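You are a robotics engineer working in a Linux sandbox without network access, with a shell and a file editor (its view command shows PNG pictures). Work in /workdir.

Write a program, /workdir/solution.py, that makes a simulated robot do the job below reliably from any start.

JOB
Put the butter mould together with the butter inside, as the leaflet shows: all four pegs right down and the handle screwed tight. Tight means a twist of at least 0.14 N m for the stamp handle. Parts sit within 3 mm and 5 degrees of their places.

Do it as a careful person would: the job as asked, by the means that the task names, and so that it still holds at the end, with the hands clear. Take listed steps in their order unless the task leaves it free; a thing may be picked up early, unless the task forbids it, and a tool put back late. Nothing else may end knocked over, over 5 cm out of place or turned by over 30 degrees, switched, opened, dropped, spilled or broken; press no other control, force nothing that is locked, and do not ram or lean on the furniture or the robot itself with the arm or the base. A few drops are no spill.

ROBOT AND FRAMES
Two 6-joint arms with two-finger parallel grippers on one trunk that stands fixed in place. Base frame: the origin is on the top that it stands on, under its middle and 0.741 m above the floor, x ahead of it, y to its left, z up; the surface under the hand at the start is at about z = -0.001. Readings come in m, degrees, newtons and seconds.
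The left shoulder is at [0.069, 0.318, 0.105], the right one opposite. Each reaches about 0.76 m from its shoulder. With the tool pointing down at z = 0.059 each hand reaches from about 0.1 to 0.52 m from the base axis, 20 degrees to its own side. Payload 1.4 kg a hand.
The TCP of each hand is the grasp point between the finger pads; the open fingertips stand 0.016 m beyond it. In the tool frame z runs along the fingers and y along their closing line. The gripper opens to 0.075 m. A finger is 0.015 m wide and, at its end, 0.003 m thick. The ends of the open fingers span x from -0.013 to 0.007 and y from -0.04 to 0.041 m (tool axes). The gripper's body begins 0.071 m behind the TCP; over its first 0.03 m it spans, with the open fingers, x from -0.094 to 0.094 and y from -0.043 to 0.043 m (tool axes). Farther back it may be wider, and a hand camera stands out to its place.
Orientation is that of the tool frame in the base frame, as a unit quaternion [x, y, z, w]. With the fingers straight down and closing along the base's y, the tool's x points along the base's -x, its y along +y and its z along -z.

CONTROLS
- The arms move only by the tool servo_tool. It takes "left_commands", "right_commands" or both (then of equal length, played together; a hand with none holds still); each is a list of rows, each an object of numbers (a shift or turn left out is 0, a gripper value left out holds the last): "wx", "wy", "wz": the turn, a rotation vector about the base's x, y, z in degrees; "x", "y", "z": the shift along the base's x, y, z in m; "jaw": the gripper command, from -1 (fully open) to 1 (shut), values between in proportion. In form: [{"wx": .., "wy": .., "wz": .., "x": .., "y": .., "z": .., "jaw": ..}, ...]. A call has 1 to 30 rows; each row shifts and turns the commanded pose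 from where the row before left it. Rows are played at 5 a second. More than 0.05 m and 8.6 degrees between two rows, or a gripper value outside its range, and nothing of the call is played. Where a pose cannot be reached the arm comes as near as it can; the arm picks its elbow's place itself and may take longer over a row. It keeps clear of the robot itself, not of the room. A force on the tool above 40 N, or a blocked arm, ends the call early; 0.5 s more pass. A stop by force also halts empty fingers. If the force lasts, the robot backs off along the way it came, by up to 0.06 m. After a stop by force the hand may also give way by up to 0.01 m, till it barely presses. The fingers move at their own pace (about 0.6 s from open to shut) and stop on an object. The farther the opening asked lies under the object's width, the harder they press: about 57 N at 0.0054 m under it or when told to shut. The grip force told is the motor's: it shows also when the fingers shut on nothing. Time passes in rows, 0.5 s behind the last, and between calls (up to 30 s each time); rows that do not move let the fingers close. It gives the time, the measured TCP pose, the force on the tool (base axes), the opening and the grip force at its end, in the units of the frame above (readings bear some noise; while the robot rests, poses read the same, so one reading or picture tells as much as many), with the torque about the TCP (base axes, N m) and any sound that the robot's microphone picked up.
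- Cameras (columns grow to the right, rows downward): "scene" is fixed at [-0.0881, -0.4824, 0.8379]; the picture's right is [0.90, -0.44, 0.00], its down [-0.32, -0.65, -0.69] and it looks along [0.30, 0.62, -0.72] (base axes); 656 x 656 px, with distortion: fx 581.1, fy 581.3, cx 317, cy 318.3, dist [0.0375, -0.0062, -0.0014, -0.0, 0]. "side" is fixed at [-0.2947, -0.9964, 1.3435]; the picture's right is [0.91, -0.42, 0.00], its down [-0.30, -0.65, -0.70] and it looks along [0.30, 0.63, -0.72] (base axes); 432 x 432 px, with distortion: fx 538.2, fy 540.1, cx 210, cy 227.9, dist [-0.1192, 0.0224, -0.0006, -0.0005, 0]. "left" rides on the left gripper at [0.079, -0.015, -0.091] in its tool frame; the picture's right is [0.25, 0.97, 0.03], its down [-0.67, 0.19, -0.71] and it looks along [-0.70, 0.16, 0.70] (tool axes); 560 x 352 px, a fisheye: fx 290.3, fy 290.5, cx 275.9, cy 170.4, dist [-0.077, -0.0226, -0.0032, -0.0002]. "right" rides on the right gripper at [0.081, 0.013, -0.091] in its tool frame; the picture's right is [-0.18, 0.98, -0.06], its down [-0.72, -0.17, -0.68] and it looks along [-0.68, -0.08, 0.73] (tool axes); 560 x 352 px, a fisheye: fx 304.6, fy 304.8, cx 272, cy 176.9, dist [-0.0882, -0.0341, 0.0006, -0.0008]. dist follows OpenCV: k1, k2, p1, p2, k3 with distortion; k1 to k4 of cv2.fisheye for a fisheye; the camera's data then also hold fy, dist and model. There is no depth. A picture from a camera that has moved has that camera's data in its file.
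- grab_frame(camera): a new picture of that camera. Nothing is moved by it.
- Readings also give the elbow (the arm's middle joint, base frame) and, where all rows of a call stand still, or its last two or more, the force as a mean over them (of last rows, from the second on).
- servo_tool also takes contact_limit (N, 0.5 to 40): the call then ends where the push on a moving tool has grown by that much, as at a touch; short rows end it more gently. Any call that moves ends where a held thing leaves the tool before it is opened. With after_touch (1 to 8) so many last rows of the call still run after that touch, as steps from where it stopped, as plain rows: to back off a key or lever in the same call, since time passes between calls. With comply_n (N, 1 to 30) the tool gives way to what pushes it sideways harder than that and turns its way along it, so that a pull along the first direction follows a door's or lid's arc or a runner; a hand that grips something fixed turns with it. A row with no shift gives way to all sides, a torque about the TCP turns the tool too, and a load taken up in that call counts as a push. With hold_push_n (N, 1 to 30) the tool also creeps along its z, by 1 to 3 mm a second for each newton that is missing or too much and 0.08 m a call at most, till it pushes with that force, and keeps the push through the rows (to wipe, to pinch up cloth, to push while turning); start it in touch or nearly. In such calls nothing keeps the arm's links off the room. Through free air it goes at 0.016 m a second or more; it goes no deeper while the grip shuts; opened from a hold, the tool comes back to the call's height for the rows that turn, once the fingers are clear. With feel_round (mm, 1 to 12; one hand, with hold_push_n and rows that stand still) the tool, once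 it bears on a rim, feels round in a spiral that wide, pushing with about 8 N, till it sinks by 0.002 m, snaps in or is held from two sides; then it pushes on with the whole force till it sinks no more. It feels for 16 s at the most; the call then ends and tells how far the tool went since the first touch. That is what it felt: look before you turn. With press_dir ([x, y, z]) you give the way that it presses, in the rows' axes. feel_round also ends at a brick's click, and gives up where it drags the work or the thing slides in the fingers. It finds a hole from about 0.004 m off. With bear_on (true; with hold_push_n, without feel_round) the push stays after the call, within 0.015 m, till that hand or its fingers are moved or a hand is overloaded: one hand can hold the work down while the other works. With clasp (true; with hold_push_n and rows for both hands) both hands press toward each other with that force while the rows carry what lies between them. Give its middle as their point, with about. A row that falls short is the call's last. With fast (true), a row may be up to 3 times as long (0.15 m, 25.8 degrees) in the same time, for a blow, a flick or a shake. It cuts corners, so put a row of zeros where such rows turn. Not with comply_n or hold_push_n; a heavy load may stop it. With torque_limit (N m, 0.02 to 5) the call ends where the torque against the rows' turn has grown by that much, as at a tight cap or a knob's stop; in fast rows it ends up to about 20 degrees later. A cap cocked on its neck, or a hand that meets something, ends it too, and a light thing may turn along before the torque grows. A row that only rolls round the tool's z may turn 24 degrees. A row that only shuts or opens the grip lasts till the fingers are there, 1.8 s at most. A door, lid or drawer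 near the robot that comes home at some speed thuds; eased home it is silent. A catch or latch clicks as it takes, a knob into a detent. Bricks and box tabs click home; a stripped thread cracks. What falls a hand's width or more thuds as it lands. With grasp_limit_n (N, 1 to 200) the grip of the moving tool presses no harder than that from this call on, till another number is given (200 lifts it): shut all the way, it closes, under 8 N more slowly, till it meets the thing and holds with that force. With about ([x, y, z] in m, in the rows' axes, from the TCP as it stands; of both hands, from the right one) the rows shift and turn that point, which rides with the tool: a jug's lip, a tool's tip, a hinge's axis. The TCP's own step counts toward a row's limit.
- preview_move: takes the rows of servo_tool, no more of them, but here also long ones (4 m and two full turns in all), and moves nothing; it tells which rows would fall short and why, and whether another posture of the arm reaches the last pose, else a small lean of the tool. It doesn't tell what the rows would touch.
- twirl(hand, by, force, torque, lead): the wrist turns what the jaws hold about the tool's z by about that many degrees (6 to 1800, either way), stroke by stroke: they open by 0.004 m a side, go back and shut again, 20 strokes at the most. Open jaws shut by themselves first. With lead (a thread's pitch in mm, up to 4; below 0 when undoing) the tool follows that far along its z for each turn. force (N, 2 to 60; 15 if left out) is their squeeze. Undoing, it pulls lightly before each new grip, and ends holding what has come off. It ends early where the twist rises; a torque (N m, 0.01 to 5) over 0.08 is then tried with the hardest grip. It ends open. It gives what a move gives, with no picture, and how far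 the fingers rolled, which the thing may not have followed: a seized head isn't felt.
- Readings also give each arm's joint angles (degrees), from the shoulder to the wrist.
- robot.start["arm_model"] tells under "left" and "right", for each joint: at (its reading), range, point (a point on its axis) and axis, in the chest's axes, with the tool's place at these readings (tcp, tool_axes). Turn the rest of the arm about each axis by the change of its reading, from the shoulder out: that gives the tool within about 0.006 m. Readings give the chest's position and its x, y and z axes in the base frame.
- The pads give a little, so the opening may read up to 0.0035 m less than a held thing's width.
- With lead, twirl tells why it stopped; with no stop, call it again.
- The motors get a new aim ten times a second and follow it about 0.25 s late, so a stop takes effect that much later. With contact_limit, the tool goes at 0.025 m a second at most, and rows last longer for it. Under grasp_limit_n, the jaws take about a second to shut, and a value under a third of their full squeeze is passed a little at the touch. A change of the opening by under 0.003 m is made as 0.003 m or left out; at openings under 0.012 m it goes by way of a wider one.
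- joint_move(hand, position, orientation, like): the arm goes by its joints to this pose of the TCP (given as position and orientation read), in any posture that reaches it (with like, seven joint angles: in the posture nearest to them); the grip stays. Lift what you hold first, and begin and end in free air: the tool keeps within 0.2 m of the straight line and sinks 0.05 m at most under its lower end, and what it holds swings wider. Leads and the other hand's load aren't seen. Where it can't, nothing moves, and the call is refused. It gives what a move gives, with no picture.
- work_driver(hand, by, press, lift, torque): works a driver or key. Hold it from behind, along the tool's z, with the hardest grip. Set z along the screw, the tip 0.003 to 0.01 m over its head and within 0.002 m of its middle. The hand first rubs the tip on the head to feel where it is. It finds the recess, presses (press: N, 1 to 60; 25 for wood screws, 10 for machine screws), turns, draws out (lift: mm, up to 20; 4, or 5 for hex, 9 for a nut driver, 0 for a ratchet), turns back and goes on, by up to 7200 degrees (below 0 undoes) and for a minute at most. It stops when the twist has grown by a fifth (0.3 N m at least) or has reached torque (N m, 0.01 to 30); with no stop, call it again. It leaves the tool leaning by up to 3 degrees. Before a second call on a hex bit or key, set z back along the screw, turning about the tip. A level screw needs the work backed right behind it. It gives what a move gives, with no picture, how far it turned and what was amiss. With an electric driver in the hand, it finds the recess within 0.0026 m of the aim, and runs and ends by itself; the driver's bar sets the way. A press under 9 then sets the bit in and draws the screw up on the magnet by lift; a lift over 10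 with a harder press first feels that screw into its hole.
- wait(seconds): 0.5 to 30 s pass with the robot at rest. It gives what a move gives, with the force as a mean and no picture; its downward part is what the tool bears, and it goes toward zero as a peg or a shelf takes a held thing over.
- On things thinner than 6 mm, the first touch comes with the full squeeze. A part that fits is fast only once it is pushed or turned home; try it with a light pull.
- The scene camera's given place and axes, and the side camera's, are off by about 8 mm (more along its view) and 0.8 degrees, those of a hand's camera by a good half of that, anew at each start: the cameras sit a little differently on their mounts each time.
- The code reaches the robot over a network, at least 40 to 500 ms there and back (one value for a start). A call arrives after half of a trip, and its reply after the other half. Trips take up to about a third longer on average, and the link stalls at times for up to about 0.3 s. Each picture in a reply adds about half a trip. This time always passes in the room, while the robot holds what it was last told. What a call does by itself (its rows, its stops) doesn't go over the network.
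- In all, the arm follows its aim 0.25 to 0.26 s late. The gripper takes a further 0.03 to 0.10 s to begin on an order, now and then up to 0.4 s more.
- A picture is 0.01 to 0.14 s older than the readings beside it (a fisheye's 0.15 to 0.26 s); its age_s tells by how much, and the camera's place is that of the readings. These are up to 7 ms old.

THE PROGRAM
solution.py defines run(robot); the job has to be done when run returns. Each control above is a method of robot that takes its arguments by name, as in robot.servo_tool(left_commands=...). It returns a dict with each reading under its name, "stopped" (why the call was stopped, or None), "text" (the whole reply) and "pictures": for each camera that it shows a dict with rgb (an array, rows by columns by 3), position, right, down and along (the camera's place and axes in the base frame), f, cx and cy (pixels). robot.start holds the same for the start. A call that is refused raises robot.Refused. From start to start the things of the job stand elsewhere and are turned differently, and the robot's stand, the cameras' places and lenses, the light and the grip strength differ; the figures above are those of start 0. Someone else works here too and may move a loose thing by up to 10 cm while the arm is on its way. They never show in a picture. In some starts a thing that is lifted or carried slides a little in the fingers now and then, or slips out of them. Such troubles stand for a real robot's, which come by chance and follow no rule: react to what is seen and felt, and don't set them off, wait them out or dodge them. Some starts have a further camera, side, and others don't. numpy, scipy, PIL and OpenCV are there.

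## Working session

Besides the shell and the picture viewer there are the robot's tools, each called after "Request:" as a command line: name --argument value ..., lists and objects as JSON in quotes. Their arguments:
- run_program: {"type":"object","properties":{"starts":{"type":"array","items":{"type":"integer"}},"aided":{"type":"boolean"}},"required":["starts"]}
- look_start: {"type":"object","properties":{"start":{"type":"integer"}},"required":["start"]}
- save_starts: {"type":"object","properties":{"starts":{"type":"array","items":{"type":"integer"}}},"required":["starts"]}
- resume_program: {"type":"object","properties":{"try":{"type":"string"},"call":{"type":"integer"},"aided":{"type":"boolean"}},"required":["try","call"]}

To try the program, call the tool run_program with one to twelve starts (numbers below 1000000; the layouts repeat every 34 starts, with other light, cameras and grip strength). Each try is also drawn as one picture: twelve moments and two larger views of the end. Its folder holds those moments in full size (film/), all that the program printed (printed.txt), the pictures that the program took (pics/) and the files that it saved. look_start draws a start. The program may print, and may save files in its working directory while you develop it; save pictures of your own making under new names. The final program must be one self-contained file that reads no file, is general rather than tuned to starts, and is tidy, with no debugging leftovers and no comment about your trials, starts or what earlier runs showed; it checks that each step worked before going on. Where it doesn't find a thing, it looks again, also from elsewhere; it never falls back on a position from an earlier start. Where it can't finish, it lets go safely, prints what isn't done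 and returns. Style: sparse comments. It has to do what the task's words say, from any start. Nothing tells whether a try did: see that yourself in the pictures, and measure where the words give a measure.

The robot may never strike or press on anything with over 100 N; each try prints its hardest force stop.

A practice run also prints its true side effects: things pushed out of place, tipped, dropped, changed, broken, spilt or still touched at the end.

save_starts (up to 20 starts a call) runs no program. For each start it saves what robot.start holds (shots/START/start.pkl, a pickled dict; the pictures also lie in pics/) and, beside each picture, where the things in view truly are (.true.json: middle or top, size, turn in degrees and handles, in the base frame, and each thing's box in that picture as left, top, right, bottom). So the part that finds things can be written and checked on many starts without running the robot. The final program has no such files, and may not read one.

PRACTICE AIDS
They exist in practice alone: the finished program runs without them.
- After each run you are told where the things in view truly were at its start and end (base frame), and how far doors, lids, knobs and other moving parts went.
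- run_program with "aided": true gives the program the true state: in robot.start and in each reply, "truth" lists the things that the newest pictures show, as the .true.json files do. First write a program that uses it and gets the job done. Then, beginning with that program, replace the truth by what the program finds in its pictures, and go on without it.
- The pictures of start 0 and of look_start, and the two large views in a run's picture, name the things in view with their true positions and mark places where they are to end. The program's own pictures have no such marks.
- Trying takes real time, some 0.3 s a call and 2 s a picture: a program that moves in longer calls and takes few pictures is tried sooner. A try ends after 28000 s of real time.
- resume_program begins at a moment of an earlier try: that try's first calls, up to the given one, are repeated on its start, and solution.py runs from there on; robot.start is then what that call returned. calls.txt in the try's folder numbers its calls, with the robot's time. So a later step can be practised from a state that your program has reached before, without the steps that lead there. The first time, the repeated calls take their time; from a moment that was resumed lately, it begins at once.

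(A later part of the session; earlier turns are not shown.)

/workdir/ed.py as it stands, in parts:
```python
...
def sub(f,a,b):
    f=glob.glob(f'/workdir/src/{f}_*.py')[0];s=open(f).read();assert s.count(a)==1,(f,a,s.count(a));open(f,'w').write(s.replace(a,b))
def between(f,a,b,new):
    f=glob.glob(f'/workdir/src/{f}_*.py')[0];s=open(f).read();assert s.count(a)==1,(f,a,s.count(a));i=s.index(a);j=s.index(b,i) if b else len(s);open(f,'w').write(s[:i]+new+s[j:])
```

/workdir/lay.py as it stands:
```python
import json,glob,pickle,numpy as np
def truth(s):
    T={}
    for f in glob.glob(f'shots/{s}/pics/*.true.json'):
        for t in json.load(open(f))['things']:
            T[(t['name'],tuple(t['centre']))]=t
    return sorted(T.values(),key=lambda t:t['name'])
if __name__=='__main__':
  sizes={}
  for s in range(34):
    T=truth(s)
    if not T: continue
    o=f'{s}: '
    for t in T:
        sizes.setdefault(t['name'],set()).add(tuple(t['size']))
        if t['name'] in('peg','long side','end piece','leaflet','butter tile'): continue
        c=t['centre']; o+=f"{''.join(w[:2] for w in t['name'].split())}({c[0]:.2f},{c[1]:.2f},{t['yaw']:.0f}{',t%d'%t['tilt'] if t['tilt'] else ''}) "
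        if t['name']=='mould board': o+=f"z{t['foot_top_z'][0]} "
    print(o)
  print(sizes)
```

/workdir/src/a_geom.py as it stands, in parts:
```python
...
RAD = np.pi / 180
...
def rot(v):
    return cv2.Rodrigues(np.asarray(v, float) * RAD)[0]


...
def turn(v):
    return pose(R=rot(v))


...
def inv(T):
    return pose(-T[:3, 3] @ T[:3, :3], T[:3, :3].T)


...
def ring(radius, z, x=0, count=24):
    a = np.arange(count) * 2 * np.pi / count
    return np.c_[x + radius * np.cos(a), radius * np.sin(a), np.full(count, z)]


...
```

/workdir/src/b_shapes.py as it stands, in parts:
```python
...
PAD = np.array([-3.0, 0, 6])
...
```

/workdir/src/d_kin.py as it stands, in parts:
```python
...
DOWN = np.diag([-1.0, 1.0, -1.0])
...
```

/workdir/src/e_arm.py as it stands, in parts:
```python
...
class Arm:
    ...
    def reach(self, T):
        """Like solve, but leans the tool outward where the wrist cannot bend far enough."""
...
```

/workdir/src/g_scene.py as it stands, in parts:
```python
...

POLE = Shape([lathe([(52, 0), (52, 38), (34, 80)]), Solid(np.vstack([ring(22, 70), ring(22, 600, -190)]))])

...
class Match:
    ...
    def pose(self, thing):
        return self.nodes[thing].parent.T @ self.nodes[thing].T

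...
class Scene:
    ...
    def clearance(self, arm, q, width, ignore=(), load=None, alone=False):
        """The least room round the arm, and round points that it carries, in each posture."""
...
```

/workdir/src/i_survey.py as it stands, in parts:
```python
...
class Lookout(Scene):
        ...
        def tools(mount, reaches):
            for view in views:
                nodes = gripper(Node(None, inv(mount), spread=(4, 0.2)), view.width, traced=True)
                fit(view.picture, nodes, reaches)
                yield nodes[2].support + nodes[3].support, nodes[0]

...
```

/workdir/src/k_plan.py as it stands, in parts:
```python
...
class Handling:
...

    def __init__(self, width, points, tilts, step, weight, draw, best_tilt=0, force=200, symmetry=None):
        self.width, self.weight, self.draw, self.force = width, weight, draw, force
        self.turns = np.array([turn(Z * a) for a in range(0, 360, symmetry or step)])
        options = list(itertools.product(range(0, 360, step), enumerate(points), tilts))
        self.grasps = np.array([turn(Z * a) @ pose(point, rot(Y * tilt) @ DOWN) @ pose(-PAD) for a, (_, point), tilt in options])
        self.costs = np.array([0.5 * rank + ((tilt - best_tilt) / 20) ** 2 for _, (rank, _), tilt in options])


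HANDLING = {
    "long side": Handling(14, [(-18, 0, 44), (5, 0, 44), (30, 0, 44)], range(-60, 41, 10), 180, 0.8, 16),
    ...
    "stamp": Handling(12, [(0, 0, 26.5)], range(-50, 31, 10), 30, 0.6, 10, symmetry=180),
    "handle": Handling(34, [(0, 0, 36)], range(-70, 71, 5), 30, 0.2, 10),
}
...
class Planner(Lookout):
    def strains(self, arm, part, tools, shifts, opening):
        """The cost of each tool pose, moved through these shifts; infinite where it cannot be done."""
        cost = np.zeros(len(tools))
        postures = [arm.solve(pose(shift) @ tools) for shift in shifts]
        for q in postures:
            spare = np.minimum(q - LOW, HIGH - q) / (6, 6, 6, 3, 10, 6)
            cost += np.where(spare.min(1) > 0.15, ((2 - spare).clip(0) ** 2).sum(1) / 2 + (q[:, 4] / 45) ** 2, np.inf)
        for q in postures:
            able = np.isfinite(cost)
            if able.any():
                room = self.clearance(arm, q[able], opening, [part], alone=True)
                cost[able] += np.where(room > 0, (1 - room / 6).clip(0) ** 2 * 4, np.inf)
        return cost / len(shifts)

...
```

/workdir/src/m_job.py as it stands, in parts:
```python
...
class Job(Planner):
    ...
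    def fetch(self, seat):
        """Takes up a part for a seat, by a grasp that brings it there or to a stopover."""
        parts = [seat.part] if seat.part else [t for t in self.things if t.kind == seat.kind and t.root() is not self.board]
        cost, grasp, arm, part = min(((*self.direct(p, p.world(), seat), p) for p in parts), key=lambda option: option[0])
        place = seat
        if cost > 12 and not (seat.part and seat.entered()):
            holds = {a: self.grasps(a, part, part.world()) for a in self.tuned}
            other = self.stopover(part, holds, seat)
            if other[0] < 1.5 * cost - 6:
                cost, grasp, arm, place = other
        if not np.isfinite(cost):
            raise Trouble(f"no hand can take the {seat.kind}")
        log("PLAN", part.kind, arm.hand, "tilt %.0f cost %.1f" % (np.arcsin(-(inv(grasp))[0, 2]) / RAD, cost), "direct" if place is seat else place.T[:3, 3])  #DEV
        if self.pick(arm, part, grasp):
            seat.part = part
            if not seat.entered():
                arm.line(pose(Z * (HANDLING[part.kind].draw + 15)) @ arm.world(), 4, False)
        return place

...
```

```bash
cd /workdir && cat src/i_survey.py src/z_dev.py build.py dry.py dryall.sh t25.py ed.py
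```

```text
# ---------------------------------------------------------------- looking round

TABLE = np.array([(x, y) for x in range(50, 810, 150) for y in range(-750, 760, 150)])
HAUNTS = np.array([(x, y, 15) for x in range(60, 620, 180) for y in range(-630, 640, 180)])
YAWS = {"leaflet": range(0, 360, 12), "board": range(0, 180, 10), "rack": range(0, 360, 10), "jar": [0],
        "peg holder": range(0, 180, 10), "handle": range(0, 360, 20), "peg": range(0, 360, 15)}
FIXED, RAW, TUNED = (5, 0.5), (8, 3), (1.5, 0.4)  # how far off a camera's pose may be
WIDE, NARROW = (18, 10, 5, 3), (8, 4, 3)
IN_HAND = np.array([1.2, 0.4, 0.8, 0.7, 2, 0.7])

# The poses in which a part rests on a level face.
RESTS = {
    "long side": [pose(), pose(Z * 7) @ turn(X * 90) @ pose(-Z * 32)],
    "end piece": [pose(), pose(Z * 6) @ turn(X * 90) @ pose(-Z * 32)],
    "peg": [pose(Z * 7) @ turn(Y * 90) @ pose(-Z * 34)],
    "butter": [pose()],
    "stamp": [pose()],
    "handle": [pose(Z * 16.2) @ turn(Y * 85) @ pose(-Z * 25), pose()],
}


def assemblage(kind):
    """A thing as it rests on the table, with what it holds."""
    root = Thing(kind, pose())
    if kind == "rack":
        return [root] + [Thing(plate, pose((0, y, 10)), root, (4, 0.6, 0.3, 2, 0.3, 0.7)) for plate, y, _ in SLOTS]
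    if kind == "peg holder":
        return [root] + [Thing("peg", pose((x, 0, 6)), root, (0.7, 0.7, 0.3, 1.2, 1.2, 0)) for x in (-69, -23, 23, 69)]
    return [root]


def around(point):
    return point[:2] + np.array(list(itertools.product((-65, 65), repeat=2)))


def leeway(root, shift, yaw):
    """A loose part may lie askew on something; the trays stand level."""
    return level(shift, yaw, min(shift, 3) * (root.kind in RESTS))


class Lookout(Scene):
    def __init__(self, robot):
        super().__init__(robot)
        self.tuned = []
        self.board = None

    def doubt(self, view):
        return FIXED if not view.arm else TUNED if view.arm in self.tuned else RAW

    def make_way(self, arm):
        self.park(self.arms[arm is self.arms[0]])

    def sweep(self):
        """Pictures of the whole table, from high above it and from the fixed cameras."""
        views = []
        for arm in self.arms:
            arm.follow([[arm.q[0], -25, 0, -6, 0, arm.q[5]]])
        for arm in self.arms:
            self.make_way(arm)
            for swing, width in ((-65, 75), (-25, 8), (15, 75), (55, 30)):
                arm.open(width)
                self.travel(arm, np.array([swing * arm.outward, -10, -15, -6, 30 * arm.outward, -90 * arm.outward]))
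                views.append(self.view(arm.hand))
            arm.open()
            self.park(arm)
        return views + [self.view(camera) for camera in self.robot.start["pictures"] if camera not in HANDS]

    def fit_mount(self, arm, views):
        """Corrects the hand camera's place by where it sees the fingers."""
        def tools(mount, reaches):
            for view in views:
                nodes = gripper(Node(None, inv(mount), spread=(4, 0.2)), view.width, traced=True)
                fit(view.picture, nodes, reaches)
                yield nodes[2].support + nodes[3].support, nodes[0]

        best = max(tools(arm.mount, (30, 20, 10, 5, 3)), key=lambda item: item[0])[1].T
        shifts = [offset(best, tool.T) for _, tool in tools(inv(best), (5, 3, 3))]
        arm.mount = inv(best @ twist(np.median(shifts, 0)))

    def glimpse(self, point, near=260):
        """A new view of a point, in a list that is empty if no hand can get one."""
        for arm in sorted(self.tuned or self.arms, key=lambda a: (not a.held, norm(FOOT[a.hand] - point))):
            self.make_way(arm)
            if not arm.held and arm.width < 70:
                arm.open()
            for q in sorted(self.viewpoints(arm, point, near, 12), key=lambda q: abs(norm(q - arm.q) - 40)):
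                if self.route(arm, q, 40) is not None:
                    self.travel(arm, q, 40)
                    return [self.view(arm.hand)]
        return []

    def find(self, views, family, spots, least, yaws=None, heights=(0,)):
        """Moves the family to where the views show it best. Tells whether they do."""
        root, others = family[0], [t for t in self.things if t not in family]
        before, leads = root.T, []
        for view, rest, height in itertools.product(views, RESTS.get(root.kind, [before]), heights):
            root.T = pose(Z * height) @ rest
            found = proposals(view, family, others, spots, yaws or YAWS.get(root.kind, range(0, 180, 12)))
            leads += [(score, move @ root.T, view) for score, move in found[:3]]
        root.T, best = before, None
        spreads = {**dict.fromkeys(family), root: leeway(root, 15, 8)}
        for score, T, view in sorted(leads, key=lambda lead: -lead[0])[:12]:
            match = Match(view, others + family, spreads, self.doubt(view), (14, 8, 5, 3), {root: T})
            if score + match.support(*family) > least:
                least, best = score + match.support(*family), match
        if best:
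            best.accept()
        log("find", root.kind, bool(best), "%.2f" % least, root.centre(), best and best.view.arm and best.view.arm.hand, error(root))  #DEV
        return best is not None

    def hunt(self, family, points, **options):
        """Looks closely at one point after the other until two views in a row show the family."""
        root = family[0]
        near = 200 + root.shape.radius
        for point in points:
            if self.find(self.glimpse(point, near + 60), family, around(point), 1.25, **options):
                if self.find(self.glimpse(root.centre(), near), family, [root.centre()[:2]], 1.35, **options):
                    return True
        return False

    def seek(self, root):
        """Finds a thing again that was moved or has fallen."""
        last = root.centre() * (1, 1, 0) + Z * 20
        points = [last] * 3 + sorted(HAUNTS, key=lambda point: norm(point - last))
        options = dict(heights=(0, 20)) if root.kind in RESTS else dict(yaws=range(-40, 41, 8))
        if not self.hunt(self.family(root), points, **options):
            raise Trouble(f"the {root.kind} is not to be found")

    def discover(self, views, kind, needed=True):
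        family = assemblage(kind)
        root = family[0]
        found = self.find(views, family, TABLE, 1.15)
        found = found and self.find(self.glimpse(root.centre(), 200 + root.shape.radius), family, [root.centre()[:2]], 1.35)
        if found or needed and self.hunt(family, sorted(HAUNTS, key=norm) * 2):
            self.things += family
        elif needed:
            raise Trouble(f"the {kind} is not to be found")
        return root

    def tune(self, arm):
        """Learns the arm's errors from views of the board."""
        board, known = self.board, self.board.T
        self.make_way(arm)
        postures = self.viewpoints(arm, board.centre(), 260, 100)
        sightings, used = [], []
        for _ in range(min(24, len(postures))):
            apart = norm((postures[:, None] - (used or [np.median(postures, 0)])) / (1, 1, 1, 1, 1, 2.5)).min(1)
            used.append(postures[apart.argmax() if used else apart.argmin()])
            path = self.route(arm, used[-1], 50)
            if path is None or not arm.follow(path):
                continue
            view = self.view(arm.hand)
            match = Match(view, self.things, {board: None}, (12, 4), (40, 25, 12, 6, 3, 3)[min(len(sightings), 2):])
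            if match.support(board) < 0.65:
                before = board.centre()
                if not self.find([view], [board], around(before), 1.35, range(-40, 41, 8)):
                    continue
                if norm(board.centre() - before) > 15:
                    sightings = []
                match = Match(view, self.things, {board: None}, (12, 4), (6, 3))
            scatter = match.slack.scatter + np.diag([0.4] * 3 + [0.15] * 3) ** 2
            sightings.append((view.read, view.way, inv(board.T) @ match.tool(), np.linalg.inv(np.linalg.cholesky(scatter))))
            placed, misfit = arm.calibrate(sightings, board.T, 25)
            log("tune", arm.hand, len(sightings), "sup %.2f misfit %.1f" % (match.support(board), misfit), placed[:3, 3], arm.errors[0])  #DEV
            if misfit > 6:
                sightings = sightings[-1:]
                placed, _ = arm.calibrate(sightings, board.T, 25)
            board.T = placed
            if len(sightings) == 8:
                if self.tuned and norm(offset(known, placed)) < 14:
                    board.T, _ = arm.calibrate(sightings, known, 0.5)
                self.tuned.append(arm)
                return

    def survey(self):
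        views = self.sweep()
        for arm in self.arms:
            self.fit_mount(arm, [view for view in views if view.arm is arm])
        for kind in ("leaflet", "jar"):
            family = assemblage(kind)
            self.things += family * self.find(views, family, TABLE, 1.25)
        self.board = self.discover(views, "board")
        for arm in sorted(self.arms, key=lambda a: norm(FOOT[a.hand] - self.board.centre())):
            self.tune(arm)
        if not self.tuned:
            raise Trouble("no hand sees the board well enough")
        for thing in self.things[:-1]:
            self.find(views, [thing], [thing.centre()[:2]], 1.25)
        for kind in ("rack", "peg holder", "tile", "butter", "stamp", "handle"):
            self.discover(views, kind, kind != "tile")

    def look(self, arm, root, wide=False, loose=()):
        """Updates a thing, what stands on it and what the hand holds from a new picture."""
        view, family, held = self.view(arm.hand), self.family(root), arm.held
        spreads = {t: t.spread for t in family + [held] if t}
        if root:
            spreads[root] = leeway(root, 6, 3) if wide else leeway(root, 1.5, 0.6)
        spreads.update(loose)
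        match = Match(view, self.things, spreads, TUNED, WIDE if wide else NARROW)
        log("look", "%.2f" % match.support(*family), "slack", offset(pose(), match.slack.T), *["| %s %.2f/%d c%.2f %s" % (t.kind, match.support(t), match.nodes[t].count, match.colour(t), offset(t.T, match.pose(t))) for t in spreads if t is root or t is held or t in loose])  #DEV
        if root and match.support(*family) < 0.5:
            raise Lost(root)
        match.accept()
        arm.slack = view.slack
        if held and match.support(held) < 0.6:
            self.follow_slide(view, held, match.support(held))
        return match

    def follow_slide(self, view, part, support):
        """Looks for the held part at other places in the fingers."""
        slides = [pose(PAD + (x, 0, z), rot(Y * tilt)) @ pose(-PAD) @ part.T
                  for x, z, tilt in itertools.product((0, -5, 5), (0, 6), (0, -12, 12))]
        best = max((Match(view, self.things, {part: IN_HAND * (3, 1, 4, 1, 3, 1)}, None, (12, 6, 3), {part: T})
                    for T in slides), key=lambda match: match.support(part))
        log("slide? %.2f -> %.2f" % (support, best.support(part)), offset(part.T, best.pose(part)))  #DEV
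        if best.support(part) > max(support + 0.2, 0.55):
            part.rest(part.parent, best.pose(part), 1.5 * IN_HAND)


# ================================================================ development only
import pickle, time, traceback
np.set_printoptions(precision=1, suppress=True, linewidth=200)
D = type("D", (), dict(pics=[], matches=[], calls=0, clock=0, truth=None, moves=[], out=None, states={}, scene=None))


def log(*a):
    D.out = D.out or open("dev.txt", "w")
    print(f"[{D.calls} {D.clock:.0f}s p{len(D.pics) - 1} m{len(D.matches) - 1}]", *a, file=D.out, flush=True)


class Spy:
    def __init__(s, robot):
        s.r, s.start, s.Refused = robot, robot.start, robot.Refused

    def __getattr__(s, name):
        def f(**k):
            r = getattr(s.r, name)(**k)
            D.calls += 1
            D.clock = r.get("clock", D.clock)
            if name == "grab_frame":
                D.truth = r.get("truth")
                d = dict(r["pictures"][k["camera"]], truth=D.truth, camera=k["camera"])
                r["pictures"][k["camera"]]["index"] = len(D.pics)
                D.pics.append(dict(d, rgb=cv2.imencode(".jpg", np.asarray(d["rgb"]), [1, 97, cv2.IMWRITE_JPEG_SAMPLING_FACTOR, cv2.IMWRITE_JPEG_SAMPLING_FACTOR_444])[1]))
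            else:
                odd = [l for l in r["text"].splitlines() if not l.startswith(("clock", "left_", "right_", "chest", "left joints", "right joints"))]
                if odd or r.get("stopped"):
                    log("SAYS", name, odd, r.get("stopped"))
            return r
        return f


_view, _match, _follow, _step = View.__init__, Match.__init__, Arm.follow, Arm.step


def view_init(s, data, arms, arm=None):
    _view(s, data, arms, arm)
    s.index = data.get("index")
    if s.index is not None:
        D.pics[s.index]["arms"] = [(a.read, a.way, a.width, a.q) for a in arms]


def match_init(s, view, things, spreads, doubt, reaches, guesses=()):
    things = list(things)
    _match(s, view, things, spreads, doubt, reaches, guesses)
    D.matches.append(dict(pic=view.index, mount=view.mount(), tool=view.slack @ view.unslacked(), width=getattr(view, "width", None), doubt=doubt, reaches=reaches, slack=s.slack.T,
                          things=[(t.kind, things.index(t.parent) if t.parent in things else -1 if t.parent is None else -2, s.nodes[t].parent.prior @ s.nodes[t].T, s.pose(t), t in spreads, spreads.get(t), s.nodes[t].support, s.nodes[t].count) for t in things]))


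def follow(s, path, *a, **k):
    q = s.q
    ok = _follow(s, path, *a, **k)
    D.moves.append(("follow", s.hand, D.calls, q, np.array(path), s.q, s.angles(s.command), s.reply[s.hand + "_force"], a, k))
    return ok


def step(s, change, *a, **k):
    q = s.q
    ok = _step(s, change, *a, **k)
    D.moves.append(("step", s.hand, D.calls, q, change, s.q, s.angles(s.command), s.reply[s.hand + "_force"], a, k))
    return ok


View.__init__, Match.__init__, Arm.follow, Arm.step = view_init, match_init, follow, step


def checkpoint(job, tag):
    idx = lambda p: -1 if p is None else job.things.index(p) if isinstance(p, Thing) else p.hand
    D.states[D.calls] = dict(arms=[{k: getattr(a, k) for k in ("errors", "slack", "way", "doubt", "load", "mount", "command", "grip_width")} for a in job.arms],
                             tuned=[a.hand for a in job.tuned], things=[(t.kind, t.T, idx(t.parent), {k: v for k, v in vars(t).items() if k not in ("kind", "T", "parent", "shape")}) for t in job.things])
    log("CHECKPOINT", tag)


def restore(job, S):
    for a, d in zip(job.arms, S["arms"]):
        vars(a).update(d)
        a.note(a.reply)
    job.tuned = [a for a in job.arms if a.hand in S["tuned"]]
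    job.things = [Thing(k, T) for k, T, *_ in S["things"]]
    for t, (_, _, p, more) in zip(job.things, S["things"]):
        vars(t).update(more)
        t.parent = None if p == -1 else job.arms[HANDS.index(p)] if p in HANDS else job.things[p]
        if p in HANDS:
            t.parent.held = t
    job.board = next(t for t in job.things if t.kind == "board")


def resumed(job, seat):
    if not RESUME:
        return False
    for t in job.things:
        if t.kind == seat.kind and t.parent is seat.base and np.allclose(t.expected, seat.T):
            seat.part, seat.filled = t, True
            return True
    seat.part = next((a.held for a in job.arms if a.held), None)


NAMES = {'board': 'mould board', 'rack': 'slotted holder', 'butter': 'butter block', 'stamp': 'butter stamp', 'handle': 'stamp handle', 'tile': 'butter tile', 'jar': 'stoneware jar'}


def error(thing, seat=None):
    """truth minus estimate; with a seat, in the board's frame"""
    def near(t):
        c = [(np.array(u["centre"]) * 1000, u) for u in D.truth or [] if u["name"] == NAMES.get(t.kind, t.kind)]
        return min(c, key=lambda p: norm(p[0] - t.centre())) if c else (None, None)
    D.z = next((u["foot_top_z"][0] * 1000 for u in D.truth or [] if u["name"] == "mould board"), getattr(D, "z", 0))
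    p, u = near(thing)
    if p is None:
        return ""
    if seat and seat.base and near(seat.root)[0] is not None:
        b, v = near(seat.root)
        yaw = v["yaw"] + 180 * round((heading(seat.root.T[:, 0]) - v["yaw"]) / 180)
        p = apply(inv(flat(*b[:2], D.z, yaw)), p)
        return "true %s t%d err %s" % (p, u["tilt"], p - apply(inv(seat.root.T), thing.centre()))
    return "err %s" % (p - Z * D.z - thing.centre())


def verdict(robot):
    T = robot.grab_frame(camera="scene").get("truth")
    if not T:
        return
    b = next(u for u in T if u["name"] == "mould board")
    B = flat(b["centre"][0] * 1000, b["centre"][1] * 1000, b["foot_top_z"][0] * 1000, b["yaw"])
    goal = {"long side": (0, 36.7, 52, 0), "end piece": (61, 0, 52, 90), "peg": (75.6, 36.7, 68, None), "butter block": (0, 0, 52, 0), "butter stamp": (0, 0, 90, 0), "stamp handle": (0, 0, 116, None)}
    out = []
    for u in T:
        if u["name"] in goal:
            g = goal[u["name"]]
            out.append("%s %.1f/%d" % (u["name"].split()[-1], norm(abs(apply(inv(B), np.array(u["centre"]) * 1000)) - g[:3]), max(u["tilt"], 0 if g[3] is None else abs((u["yaw"] - b["yaw"] - g[3] + 90) % 180 - 90))))
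    log("VERDICT", ", ".join(out))


_run = run


def run(robot):
    t0 = time.process_time()
    try:
        robot = Spy(robot)
        if RESUME:
            D.calls, S = pickle.loads(RESUME)
            Job.survey = lambda job: restore(job, S)
        (experiment or _run)(robot)
        verdict(robot)
    except Exception:
        log(traceback.format_exc())
        print("CRASH", traceback.format_exc()[-300:])
    finally:
        log("END cpu %.0f" % (time.process_time() - t0))
        pickle.dump(dict(pics=D.pics, matches=D.matches, moves=D.moves, states=D.states), open("log.pkl", "wb"))


RESUME = experiment = None
"""build.py [final] | [resume RUN CALL] [exp FILE]"""
import sys,glob,pickle
a=sys.argv[1:]
parts=sorted(f for f in glob.glob('/workdir/src/?_*.py'))
if 'final' in a:
    s=''.join(open(f).read() for f in parts if 'z_dev' not in f)
    s=''.join(l for l in s.splitlines(True) if '#DEV' not in l)
else:
    s=''.join(open(f).read() for f in parts)
    if 'resume' in a:
        run,call=a[a.index('resume')+1],int(a[a.index('resume')+2])
        s+=f"RESUME = {pickle.dumps((call,pickle.load(open(f'/workdir/runs/{run}/log.pkl','rb'))['states'][call]))!r}\n"
    if 'exp' in a: s+=open(a[a.index('exp')+1]).read()
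compile(s,'solution.py','exec')
open('/workdir/solution.py','w').write(s);print(len(s.splitlines()),'lines')
"""dry.py starts: runs the job's logic with a kinematic stand-in robot and no vision"""
exec(open("/workdir/dev.py").read())
import time,traceback
V='-v' in sys.argv;LOG=[]
def log(*a):
    if V and a[0] not in('look',): print(*a)
    if a[0]=='PLAN' and (float(a[3].split()[3])>5 or not isinstance(a[4],str)): LOG.append('%s:%s%s(%s)%s'%(a[1][0],a[2][0].upper(),a[3].split()[1],a[3].split()[3],'' if isinstance(a[4],str) else '>T'))
    if a[0] in('LOST','NUDGE'): LOG.append(a[0])
def checkpoint(*a): pass
def resumed(*a): return False
def fit(*a,**k): pass
Match.support=lambda s,*t:.9
Match.colour=lambda s,*t:.9
class Bot:
    Refused=ValueError
    def __init__(s,start):
        s.start=start;s.r={k:v for k,v in start.items()};s.r.update(stopped=None,text='');s.n=s.p=s.strokes=0
        s.c={h:readT(start,h) for h in HANDS};s.sh={h:reading_shift(h,ERROR_MEAN) for h in HANDS};s.q={h:inverse(h,pose(-s.sh[h])@s.c[h]) for h in HANDS}
    def grab_frame(s,camera): s.p+=1;return s.start
    def servo_tool(s,**k):
        s.n+=1;s.r=dict(s.r,stopped=None)
        for h in HANDS:
            for r in k.get(h+'_commands',[]):
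                d=np.array([r.get(a,0) for a in('x','y','z','wx','wy','wz')]);assert norm(d[:3])<.05 and norm(d[3:])<8.6
                s.c[h]=pose(s.c[h][:3,3]+d[:3]*1000,rot(d[3:])@s.c[h][:3,:3]);c=inverse(h,pose(-s.sh[h])@s.c[h])
                s.q[h]=np.clip(s.q[h],c-LAG,c+LAG);T=pose(s.sh[h])@forward(h,s.q[h])
                s.r[h+'_position']=T[:3,3]/1000;s.r[h+'_orientation']=Rotation.from_matrix(T[:3,:3]).as_quat()
                if 'jaw' in r:
                    w=37.5*(1-r['jaw']);s.r[h+'_torque']=[0,0,.5 if k.get('grasp_limit_n')==40 else .05]
                    if w==0:
                        a=s.job.arms[HANDS.index(h)];P=apply(a.world(),PAD+np.arange(-38,38,.5)[:,None]*Y+3*Z)
                        w=max((t.shape.distance(apply(inv(t.world()),P))<.3).sum()*.5 for t in s.job.things)
                        s.strokes+=k.get('grasp_limit_n')==18
                    s.r[h+'_width']=w/1000
        if 'torque_limit' in k and s.strokes>2: s.r['stopped']='torque'
        return s.r
def setup(job,s):
    tt=true_things(truth(s));z=[T for n,T,_ in tt if n=='board'][0][2,3]
    job.things=[Thing(n,pose(-Z*z)@T@(turn(Z*90) if n=='handle' else pose())) for n,T,_ in tt]
    job.board=next(t for t in job.things if t.kind=='board');job.tuned=job.arms
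    for a in job.arms: a.follow([[a.q[0], -25, 0, -6, 0, a.q[5]]])
if __name__=='__main__':
  for s in [int(a) for a in sys.argv[1:] if a[0]!='-']:
    if not truth(s): continue
    bot=Bot(shot(s));job=bot.job=Job(bot);Job.survey=lambda j:setup(j,s);t0=time.time();LOG.clear()
    try: job.work()
    except Trouble as e: LOG.append('TROUBLE '+str(e)+str([f.name+':'+str(f.lineno) for f in traceback.extract_tb(e.__traceback__)][-3:]))
    print(s,*LOG,'calls',bot.n,'pics',bot.p,'%.0fs'%(time.time()-t0),flush=True)
export OPENBLAS_NUM_THREADS=1; (python3 dry.py $(seq 0 2 33) > d0.txt 2>&1 & python3 dry.py $(seq 1 2 33) > d1.txt 2>&1; wait); sort -n d0.txt d1.txt | sed "s/'<module>:[0-9]*', //; s/calls//; s/pics [0-9]*//" | cut -c1-200
__name__='x';exec(open('dry.py').read())
HANDLING['handle']=how=Handling(34, [(0, 0, 36)], range(-140, 141, 10), 30, 0.2, 10)
for s in range(34):
    if not truth(s): continue
    bot=Bot(shot(s));job=bot.job=Job(bot);setup(job,s)
    for seat in job.seats():
        if seat.kind=='handle': break
        P=[t for t in job.things if t.kind==seat.kind and not t.parent] or [Thing(seat.kind,pose())]
        seat.part=P[0];P[0].rest(seat.base,seat.T)
    part=[t for t in job.things if t.kind=='handle']
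    if not part: continue
    part=part[0];o='%d %s h%.0f '%(s,part.centre()[:2].round(),heading(part.T[:,2]))
    for a in job.arms:
        G,c=job.grasps(a,part,part.T);t=[round(np.arctan2(g[2,0],-g[2,2])/RAD) for g in G]
        ok=[np.isfinite(job.carry(a,part,g[None],np.zeros(1),seat)[0]) for g in G]
        if t: o+=a.hand[0].upper()+' '+' '.join(f"{k//10}{'*'*int(b)}" for k,b in zip(t,ok))+' '
    print(o)
import glob
def sub(f,a,b):
    f=glob.glob(f'/workdir/src/{f}_*.py')[0];s=open(f).read();assert s.count(a)==1,(f,a,s.count(a));open(f,'w').write(s.replace(a,b))
def between(f,a,b,new):
    f=glob.glob(f'/workdir/src/{f}_*.py')[0];s=open(f).read();assert s.count(a)==1,(f,a,s.count(a));i=s.index(a);j=s.index(b,i) if b else len(s);open(f,'w').write(s[:i]+new+s[j:])
```

View /workdir/start0/pics/000_scene.png

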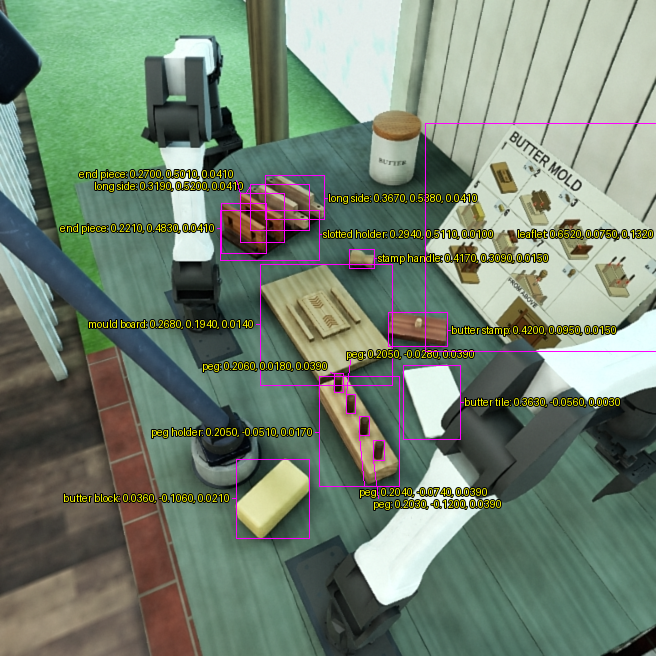

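```bash
cd /workdir; cat dev.py show.py tr.py tr2.py; ls shots/1/pics; ls runs
```

```text
import pickle,sys,os,glob,json
exec(open('/workdir/src/a_geom.py').read())
from mont import mont
np.set_printoptions(precision=2,suppress=True,linewidth=170)
def rays(pic,uv):
    K=np.array([[pic.scale[0],0,pic.middle[0]],[0,pic.scale[1],pic.middle[1]],[0,0,1]])
    uv=np.asarray(uv,float).reshape(-1,1,2)
    p=(cv2.fisheye.undistortPoints(uv,K,pic.dist) if pic.fisheye else cv2.undistortPoints(uv,K,pic.dist))[:,0]
    return unit(np.c_[p,np.ones(len(p))])
def rectify(pic,T,xr,yr,res):
    "T: plane pose in camera"
    xs=np.arange(xr[0],xr[1],res);ys=np.arange(yr[1],yr[0],-res)
    G=np.stack([*np.meshgrid(xs,ys),np.zeros((len(ys),len(xs)))],-1)
    uv,ok=pic.project(apply(T,G))
    return cv2.remap(pic.rgb,uv.astype(np.float32),None,cv2.INTER_CUBIC)
def ticks(im,xr,yr,res,step=5):
    im=im.copy()
    for x in range(int(np.ceil(xr[0]/step))*step,int(xr[1]),step):
        for y in range(int(np.ceil(yr[0]/step))*step,int(yr[1]),step):
            u,v=int(round((x-xr[0])/res)),int(round((yr[1]-y)/res))
            cv2.circle(im,(u,v),1,(0,255,255) if x%(2*step)==0 and y%(2*step)==0 else (0,90,255),-1)
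            if x%(2*step)==0: cv2.putText(im,str(x),(u-8,10),0,.35,(255,255,255))
            if y%(2*step)==0: cv2.putText(im,str(y),(0,v+4),0,.35,(255,255,255))
    return im
def readT(r,h): return pose(np.array(r[h+'_position'])*1000,Rotation.from_quat(r[h+'_orientation']).as_matrix())
exec(open('/workdir/src/c_fit.py').read())
def draw(pic,nodes,scale=2,step=3):
    im=cv2.resize(pic.rgb,None,fx=scale,fy=scale,interpolation=cv2.INTER_CUBIC)
    for n in nodes:
        if n.shape:
            P,_,o,_=trace(pic,n,nodes,step)
            for (u,v),k in zip(pic.project(P)[0],o):
                cv2.circle(im,(int(((u+.5)*scale-.5)*16),int(((v+.5)*scale-.5)*16)),10,(0,0,255) if not n.traced else (255,0,255) if k else (0,255,255),-1,cv2.LINE_AA,4)
    return im
def load(run): return pickle.load(open(f'runs/{run}/log.pkl','rb'))[0]
def tpose(e,name,i=0):
    t=[t for t in e['truth'] if t['name']==name][i]
    return flat(t['centre'][0]*1000,t['centre'][1]*1000,t['foot_top_z'][0]*1000,t['yaw'])
import scipy.sparse as sp, scipy.sparse.linalg as spl
_S=Shape.__init__
def _init(self,solids,marks=()):
    _S(self,solids,marks);self.allp=np.vstack([self.points,*marks])
Shape.__init__=_init
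def pfit(scenes,build,par,sig,reaches=(5,3,3,3),verbose=True):
    """scenes: (picture,nodes); node.name selects the shape from build(par). Shared Node objects share poses. 'bias' px: shift of edges toward the dark side"""
    par0=dict(par);keys=[k for k in par if sig.get(k,3)>0]
    free=[]
    for _,ns in scenes:
        free+=[n for n in ns if n.spread is not None and not any(n is m for m in free)]
    col={id(n):len(keys)+1+6*i for i,n in enumerate(free)};N=len(keys)+1+6*len(free)
    for reach in reaches:
        S=build(par);dS={}
        for k in keys:
            S2=build({**par,k:par[k]+.01})
            for nm in S: dS.setdefault(nm,[]).append((S2[nm].allp-S[nm].allp)/.01)
        dS={k:np.array(v) for k,v in dS.items()}
        idx={nm:norm(S[nm].ends[:,:,None]-S[nm].allp).argmin(-1) for nm in S}
        Js=[];PL=[];W=[]
        for pic,ns in scenes:
            for n in ns:
                if getattr(n,'name',None) in S: n.shape=S[n.name]
            for n in ns:
                if not(n.shape and n.traced): continue
                P,Nn,o,e=trace(pic,n,ns)
                if len(P)<2: continue
                pl,w=find_edges(pic,P,Nn,reach);pull=Nn*(pic.f/norm(P))[:,None]
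                J=np.zeros((len(P),N),np.float32)
                v=pic.sample(pic.smooth,unit(P)[:,None]+np.array([-2,2.])[:,None]*Nn[:,None]/pic.f)[0].mean(-1)
                J[:,len(keys)]=(v[:,0]-v[:,1])/(v[:,0]+v[:,1]+10)
                for a in n.chain():
                    if a.spread is not None:
                        T=a.seen();c=col[id(a)];J[:,c:c+3]=pull@T[:3,:3];J[:,c+3:c+6]=np.cross(P-T[:3,3],pull)@T[:3,:3]*RAD
                if getattr(n,'name',None) in S and keys:
                    T=n.seen();Pl=apply(inv(T),P);a,b=n.shape.ends[e,0],n.shape.ends[e,1];t=(norm(Pl-a)/norm(b-a))[:,None]
                    ii=idx[n.name][e];D=dS[n.name][:,ii[:,0]]*(1-t)+dS[n.name][:,ii[:,1]]*t
                    J[:,:len(keys)]=np.einsum('kni,ni->nk',D,pull@T[:3,:3])
                Js.append(sp.csr_matrix(J));PL.append(pl);W.append(w*np.where(o,1,.6)[:,None])
        J=sp.vstack(Js).astype(float);PL=np.vstack(PL);W=np.vstack(W)
        st=np.r_[[sig.get(k,3) for k in keys],sig.get('bias',1),np.concatenate([n.spread for n in free])]**-2.
        home=np.r_[[par0[k]-par[k] for k in keys],0,np.concatenate([offset(n.T,n.prior) for n in free])]
        d=np.zeros(N)
        for width in np.geomspace(reach/2,max(reach/6,.6),6):
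            miss=PL-(J@d)[:,None];sh=W*np.exp(-.5*(miss/width)**2);sh/=sh.sum(1,keepdims=True)+.15
            tr=sh.sum(1)/(1+width**2);aim=(sh*PL).sum(1)/(sh.sum(1)+1e-9)
            H=(J.T@J.multiply(tr[:,None])).toarray()+np.diag(st);d=np.linalg.solve(H,J.T@(tr*aim)+st*home)
        for i,k in enumerate(keys): par[k]+=d[i]
        for n in free: n.T=n.T@twist(d[col[id(n)]:col[id(n)]+6])
        if verbose: print('reach',reach,'n',len(aim),'share %.2f rms %.2f bias %.2f'%(sh.sum(1).mean(),np.sqrt((tr*(aim-J@d)**2).sum()/tr.sum()),d[len(keys)]))
    err=np.sqrt(np.diag(np.linalg.inv(H)))
    if verbose: print(', '.join(f'{k}={par[k]:.2f}({err[i]:.2f})' for i,k in enumerate(keys)))
    return par
def named(name,*a,**k):
    n=Node(*a,**k);n.name=name;return n
exec(open('/workdir/src/b_shapes.py').read())
BOARD=SHAPES["board"]
def gripper0(tool,w,traced=False):
    return [Node(tool,pose(),PALM,traced=False)]+[Node(tool,pose(Y*s*w/2),FINGERS[s],traced=traced,margin=0 if traced else 1.5) for s in(-1,1)]
def mount(L,h):
    E=[e for e in L if e['tag']=='jaw' and e['cam']==h]
    A=[inv(Picture(e['pic']).pose)@readT(e['r'],h) for e in L if e['cam']==h]
    T=A[0]@twist(np.median([offset(A[0],a) for a in A],0))
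    t=Node(None,T,spread=(4,.25));sc=[(Picture(e['pic']),[t]+gripper0(t,e['r'][h+'_width']*1000,True)) for e in E]
    fit(*sc[-1],reaches=(30,20,10,5));pfit(sc,lambda p:{},{},{'bias':.01},verbose=False)
    return T,t.T
exec(open('/workdir/src/d_kin.py').read())
def canon(j,h):
    m=1 if h=='left' else -1
    return np.array([-m*j[0],j[1],j[3]-90,j[4]-90,m*(j[5]-90),m*j[6]])
NAMES={'mould board':'board','slotted holder':'rack','butter block':'butter','butter stamp':'stamp','stamp handle':'handle','butter tile':'tile','stoneware jar':'jar'}
def shot(s): return pickle.load(open(f'/workdir/shots/{s}/start.pkl','rb'))
from lay import truth
def true_things(tr):
    out=[]
    for t in tr:
        n=NAMES.get(t['name'],t['name'])
        if n not in SHAPES: continue
        T=flat(t['centre'][0]*1000,t['centre'][1]*1000,t['foot_top_z'][0]*1000,t['yaw'])
        if n=='handle' and t['tilt']>45: T=flat(*np.array(t['centre'])*1000,t['yaw'])@turn(X*85)@pose(-Z*25.5)
        out.append((n,T,t['tilt']))
    return out
for f in ('e_arm','g_scene','h_search'): exec(open(f'/workdir/src/{f}.py').read())
class Fake:
    def __init__(s,start): s.start=start
class Run:
    def __init__(s,name):
        s.dir=glob.glob(f'/workdir/runs/{name}')[0];s.__dict__.update(pickle.load(open(s.dir+'/log.pkl','rb')))
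    def pic(s,i):
        d=s.pics[i];return Picture(dict(d,rgb=cv2.imdecode(d['rgb'],1)))
    def nodes(s,k,after=True):
        m=s.matches[k];tool=Node(None,inv(m['mount']));w=Node(Node(tool,m['slack'] if after else pose()),inv(m['tool']));ns=[]
        for kind,p,T0,T1,tr,sp,su,ct in m['things']: ns.append(named(kind,None,T1 if after else T0,SHAPES[kind],traced=tr))
        for n,t in zip(ns,m['things']): n.parent=w if t[1]==-1 else tool if t[1]==-2 else ns[t[1]]
        return s.pic(m['pic']),ns+(gripper(tool,m['width']) if m['width'] is not None else [])
def log(*a): pass
def error(*a): return ""
for f in sorted(glob.glob('/workdir/src/[i-y]_*.py')): exec(open(f).read())
def replay_views(r,s,n=10):
    sc=Lookout(Fake(shot(s)));views=[]
    for i in range(n):
        d=dict(r.pics[i],rgb=cv2.imdecode(r.pics[i]['rgb'],1))
        for a,(read,way,w,q) in zip(sc.arms,d['arms']): a.read,a.way,a.width=read,way,w;a.motors=a.angles(read)
        views.append(View(d,sc.arms,next((a for a in sc.arms if a.hand==d['camera']),None)))
    return sc,views
def sub(f,a,b):
    f=glob.glob(f'/workdir/src/{f}_*.py')[0];s=open(f).read();assert s.count(a)==1,(f,a,s.count(a));open(f,'w').write(s.replace(a,b))
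"""show.py RUN cols scale [crop=x,y,w,h] ids: mN match after, bN match before, pN plain picture"""
from dev import *
r=Run(sys.argv[1]);k=float(sys.argv[3]);ims=[];crop=None;ids=[]
for a in sys.argv[4:]:
    if a.startswith('crop'): crop=[int(float(v)*k) for v in a[5:].split(',')];continue
    p,ns=(r.pic(int(a[1:])),[]) if a[0]=='p' else r.nodes(int(a[1:]),a[0]=='m')
    im=draw(p,ns,k,4)
    if p.fisheye: im=im[::-1,::-1]
    if crop: im=im[crop[1]:crop[1]+crop[3],crop[0]:crop[0]+crop[2]]
    ims.append(im);ids.append(a)
mont(ims,int(sys.argv[2]),'/workdir/pics/m.png',flip=False,labels=ids)
"""tr.py RUN pic [names]: true poses in the board's frame"""
from dev import *
r=Run(sys.argv[1])
for i in sys.argv[2].split(','):
    i=int(i)%len(r.pics)
    b=[t for j in range(i,-1,-1) for t in r.pics[j]['truth'] or [] if t['name']=='mould board'][0]
    B=flat(b['centre'][0]*1000,b['centre'][1]*1000,b['foot_top_z'][0]*1000,b['yaw'])
    print('pic',i,'board',B[:3,3],b['yaw'])
    for t in r.pics[i]['truth']:
        if len(sys.argv)<4 or any(n in t['name'] for n in sys.argv[3:]):
            print('  ',t['name'],apply(inv(B),np.array(t['centre'])*1000),np.array(t['foot_top_z'])*1000-B[2,3],'yaw %.1f'%(t['yaw']-b['yaw']),'tilt',t['tilt'],{k:v for k,v in t.items() if k not in('name','centre','foot_top_z','yaw','tilt','size','box','boxes')})
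"""tr2.py RUN from to names: changes of true poses (near the board) in the board's frame"""
from dev import *
np.set_printoptions(precision=1)
r=Run(sys.argv[1]);last=None
for i in range(int(sys.argv[2]),min(int(sys.argv[3]),len(r.pics))):
    b=[t for j in range(i,-1,-1) for t in r.pics[j]['truth'] or [] if t['name']=='mould board']
    if not b: continue
    b=b[0];B=flat(b['centre'][0]*1000,b['centre'][1]*1000,b['foot_top_z'][0]*1000,b['yaw']);o=[]
    for t in r.pics[i]['truth']:
        p=apply(inv(B),np.array(t['centre'])*1000)
        if any(n in t['name'] for n in sys.argv[4:]) and norm(p[:2])<130: o.append('%s %.1f %.1f %.0f y%d t%d'%(t['name'][:4],*p,(t['yaw']-b['yaw'])%360,t['tilt']))
    if o!=last and o: print(i,' | '.join(o))
    last=o
000_left.json
000_left.png
000_left.true.json
000_right.json
000_right.png
000_right.true.json
000_scene.json
000_scene.png
000_scene.true.json
000_side.json
000_side.png
000_side.true.json
003_start4
004_start18
005_start18
006_start18
007_start10
007_start22
007_start26
007_start27
007_start3
007_start9
008_start26
008_start9
010_start0
010_start23
010_start4
011_start0
011_start23
012_start23
013_start23
```

View /workdir/shots/1/pics/000_scene.png

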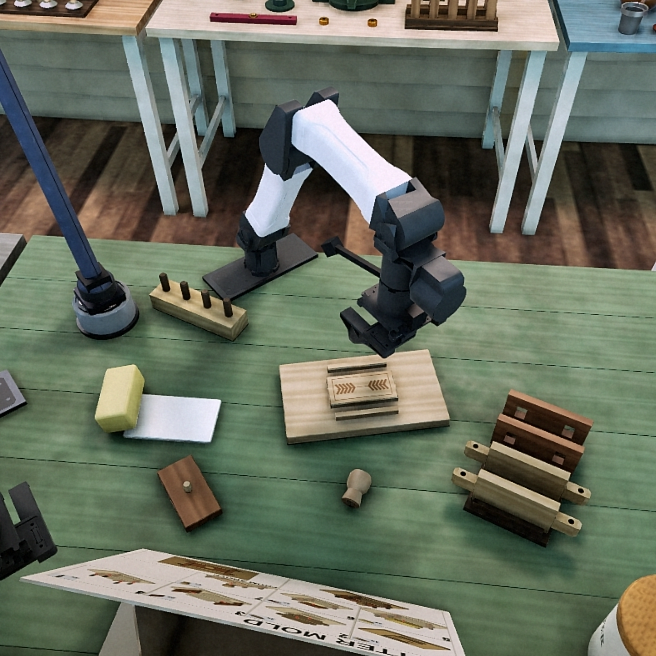

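```bash
cd /workdir && python3 -c "
from lay import truth
for s in (1,26,30,33):
    print(s,[(t['name'],[round(c*1000) for c in t['centre']],t['yaw'],t['tilt']) for t in truth(s) if t['name'] not in('peg','long side','end piece')])
"
```

```text
1 [('butter block', [207, -69, 20], -35.0, 10), ('butter stamp', [412, -64, 8], 174.0, 0), ('butter tile', [277, -17, -4], 47.0, 180), ('leaflet', [670, -93, 125], -140.0, 0), ('mould board', [430, 249, 7], -120.0, 0), ('peg holder', [99, 135, 10], -156.0, 0), ('slotted holder', [689, 352, 3], -156.0, 0), ('stamp handle', [561, 132, 8], -132.0, 85)]
26 [('butter block', [396, -198, 28], 23.0, 0), ('butter stamp', [494, -45, 14], -47.0, 0), ('butter tile', [364, -247, 2], -93.0, 0), ('leaflet', [685, 111, 131], -87.0, 0), ('mould board', [281, 42, 13], 99.0, 0), ('peg holder', [146, -212, 16], -91.0, 0), ('slotted holder', [299, 337, 9], -51.0, 0), ('stamp handle', [432, 137, 14], -91.0, 85)]
30 [('butter block', [536, -620, 12], -118.0, 0), ('butter stamp', [536, -136, 6], -68.0, 0), ('lid', [317, 394, 116], -7.0, 0), ('mould board', [365, -200, 5], -45.0, 0), ('peg holder', [494, -428, 8], -23.0, 0), ('slotted holder', [225, 62, 1], -91.0, 0), ('stamp handle', [476, -4, 6], 83.0, 85), ('stoneware jar', [317, 394, 51], -7.0, 0)]
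33 [('butter block', [213, 333, 13], 88.0, 0), ('butter stamp', [454, 78, 7], 145.0, 0), ('butter tile', [223, 110, -5], -176.0, 0), ('leaflet', [499, -166, 123], 172.0, 0), ('mould board', [440, 291, 6], -71.0, 0), ('peg holder', [226, 225, 9], -175.0, 0), ('slotted holder', [722, 276, 2], -158.0, 0), ('stamp handle', [609, 40, 6], 19.0, 85)]
```

```bash
cd /workdir && cat > e1.py <<'EOF'
from ed import *
sub('k','''best_tilt=0, force=200, symmetry=None):''','''best_tilt=0, force=200, symmetry=None, skews=(0,)):''')
between('k','        options = list(itertools.product(range(0, 360, step)','HANDLING = {','''        options = list(itertools.product(range(0, 360, step), points, skews, tilts))
        self.grasps = np.array([turn(Z * a) @ pose(point, rot(X * skew) @ rot(Y * tilt) @ DOWN) @ pose(-PAD)
                                for a, point, skew, tilt in options])
        self.costs = np.array([0.5 * points.index(point) + abs(skew) + (3 * (tilt - best_tilt) / tilts[0]) ** 2
                               for _, point, skew, tilt in options])


''')
sub('k','range(-70, 71, 5), 30, 0.2, 10)','range(-135, 136, 5), 30, 0.2, 10, skews=(0, -15, 15))')
sub('k','''        for q in postures:
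            able = np.isfinite(cost)
            if able.any():
                room = self.clearance(arm, q[able], opening, [part], alone=True)
''','''        for q, margin in zip(postures + [None], (0, 0, 10)):
            able = np.isfinite(cost)
            if able.any():
                q = q[able] if not margin else arm.reach(pose(Z * 60) @ tools[able])
                room = self.clearance(arm, q, opening, [part], alone=True) - margin
''')
sub('g','ring(22, 70), ring(22, 600, -190)','ring(24, 70), ring(32, 600, -190)')
sub('m','(np.arcsin(-(inv(grasp))[0, 2]) / RAD, cost)','(np.arctan2(-grasp[2, 0], -grasp[2, 2]) / RAD, cost)')
EOF
python3 e1.py && time sh dryall.sh
```

```text
0 TROUBLE no free way for the arm['fetch:69', 'pick:28', 'travel:189']  152  5s
1 l:L50(8.8) l:L50(9.1) e:L40(6.6) e:L40(6.3) TROUBLE no hand can take the handle['work:277', 'fill:168', 'fetch:67']  241  5s
2  236  5s
3 h:L-75(6.7)  246  6s
4  250  6s
5  253  6s
7 h:L-60(6.1)  254  6s
8 b:R30(5.5) h:L85(6.7)  594  8s
9  235  6s
10  256  6s
11 b:R30(5.2)  409  7s
12  231  5s
13 e:L30(4.1)>T  231  9s
14 h:R85(7.3)  253  5s
15 TROUBLE no hand can take the butter['work:277', 'fill:168', 'fetch:67']  232  5s
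16 h:L-75(7.7)>T TROUBLE no free way for the arm['fetch:69', 'pick:28', 'travel:189']  204  15s
17 l:L40(5.5) l:L50(8.7) e:L40(6.6) h:L95(8.5)>T  247  12s
18  248  6s
19  259  5s
20  311  6s
21  279  6s
22  243  5s
23  232  5s
24 p:L40(5.2) p:R-30(6.5)  239  5s
25  289  5s
26 h:L-85(8.6)>T  312  13s
27  251  5s
28 TROUBLE no hand can take the butter['work:277', 'fill:168', 'fetch:67']  320  6s
29 l:L50(10.0)  248  5s
30 TROUBLE no hand can take the butter['work:277', 'fill:168', 'fetch:67']  148  3s
31 h:R75(5.3)  255  5s
32  432  6s
33 l:L60(12.3) l:L60(12.7) e:L50(10.2) e:L50(10.8) h:L130(15.8)>T  287  11s
real	1m48.175s
user	3m31.427s
sys	0m0.507s
```

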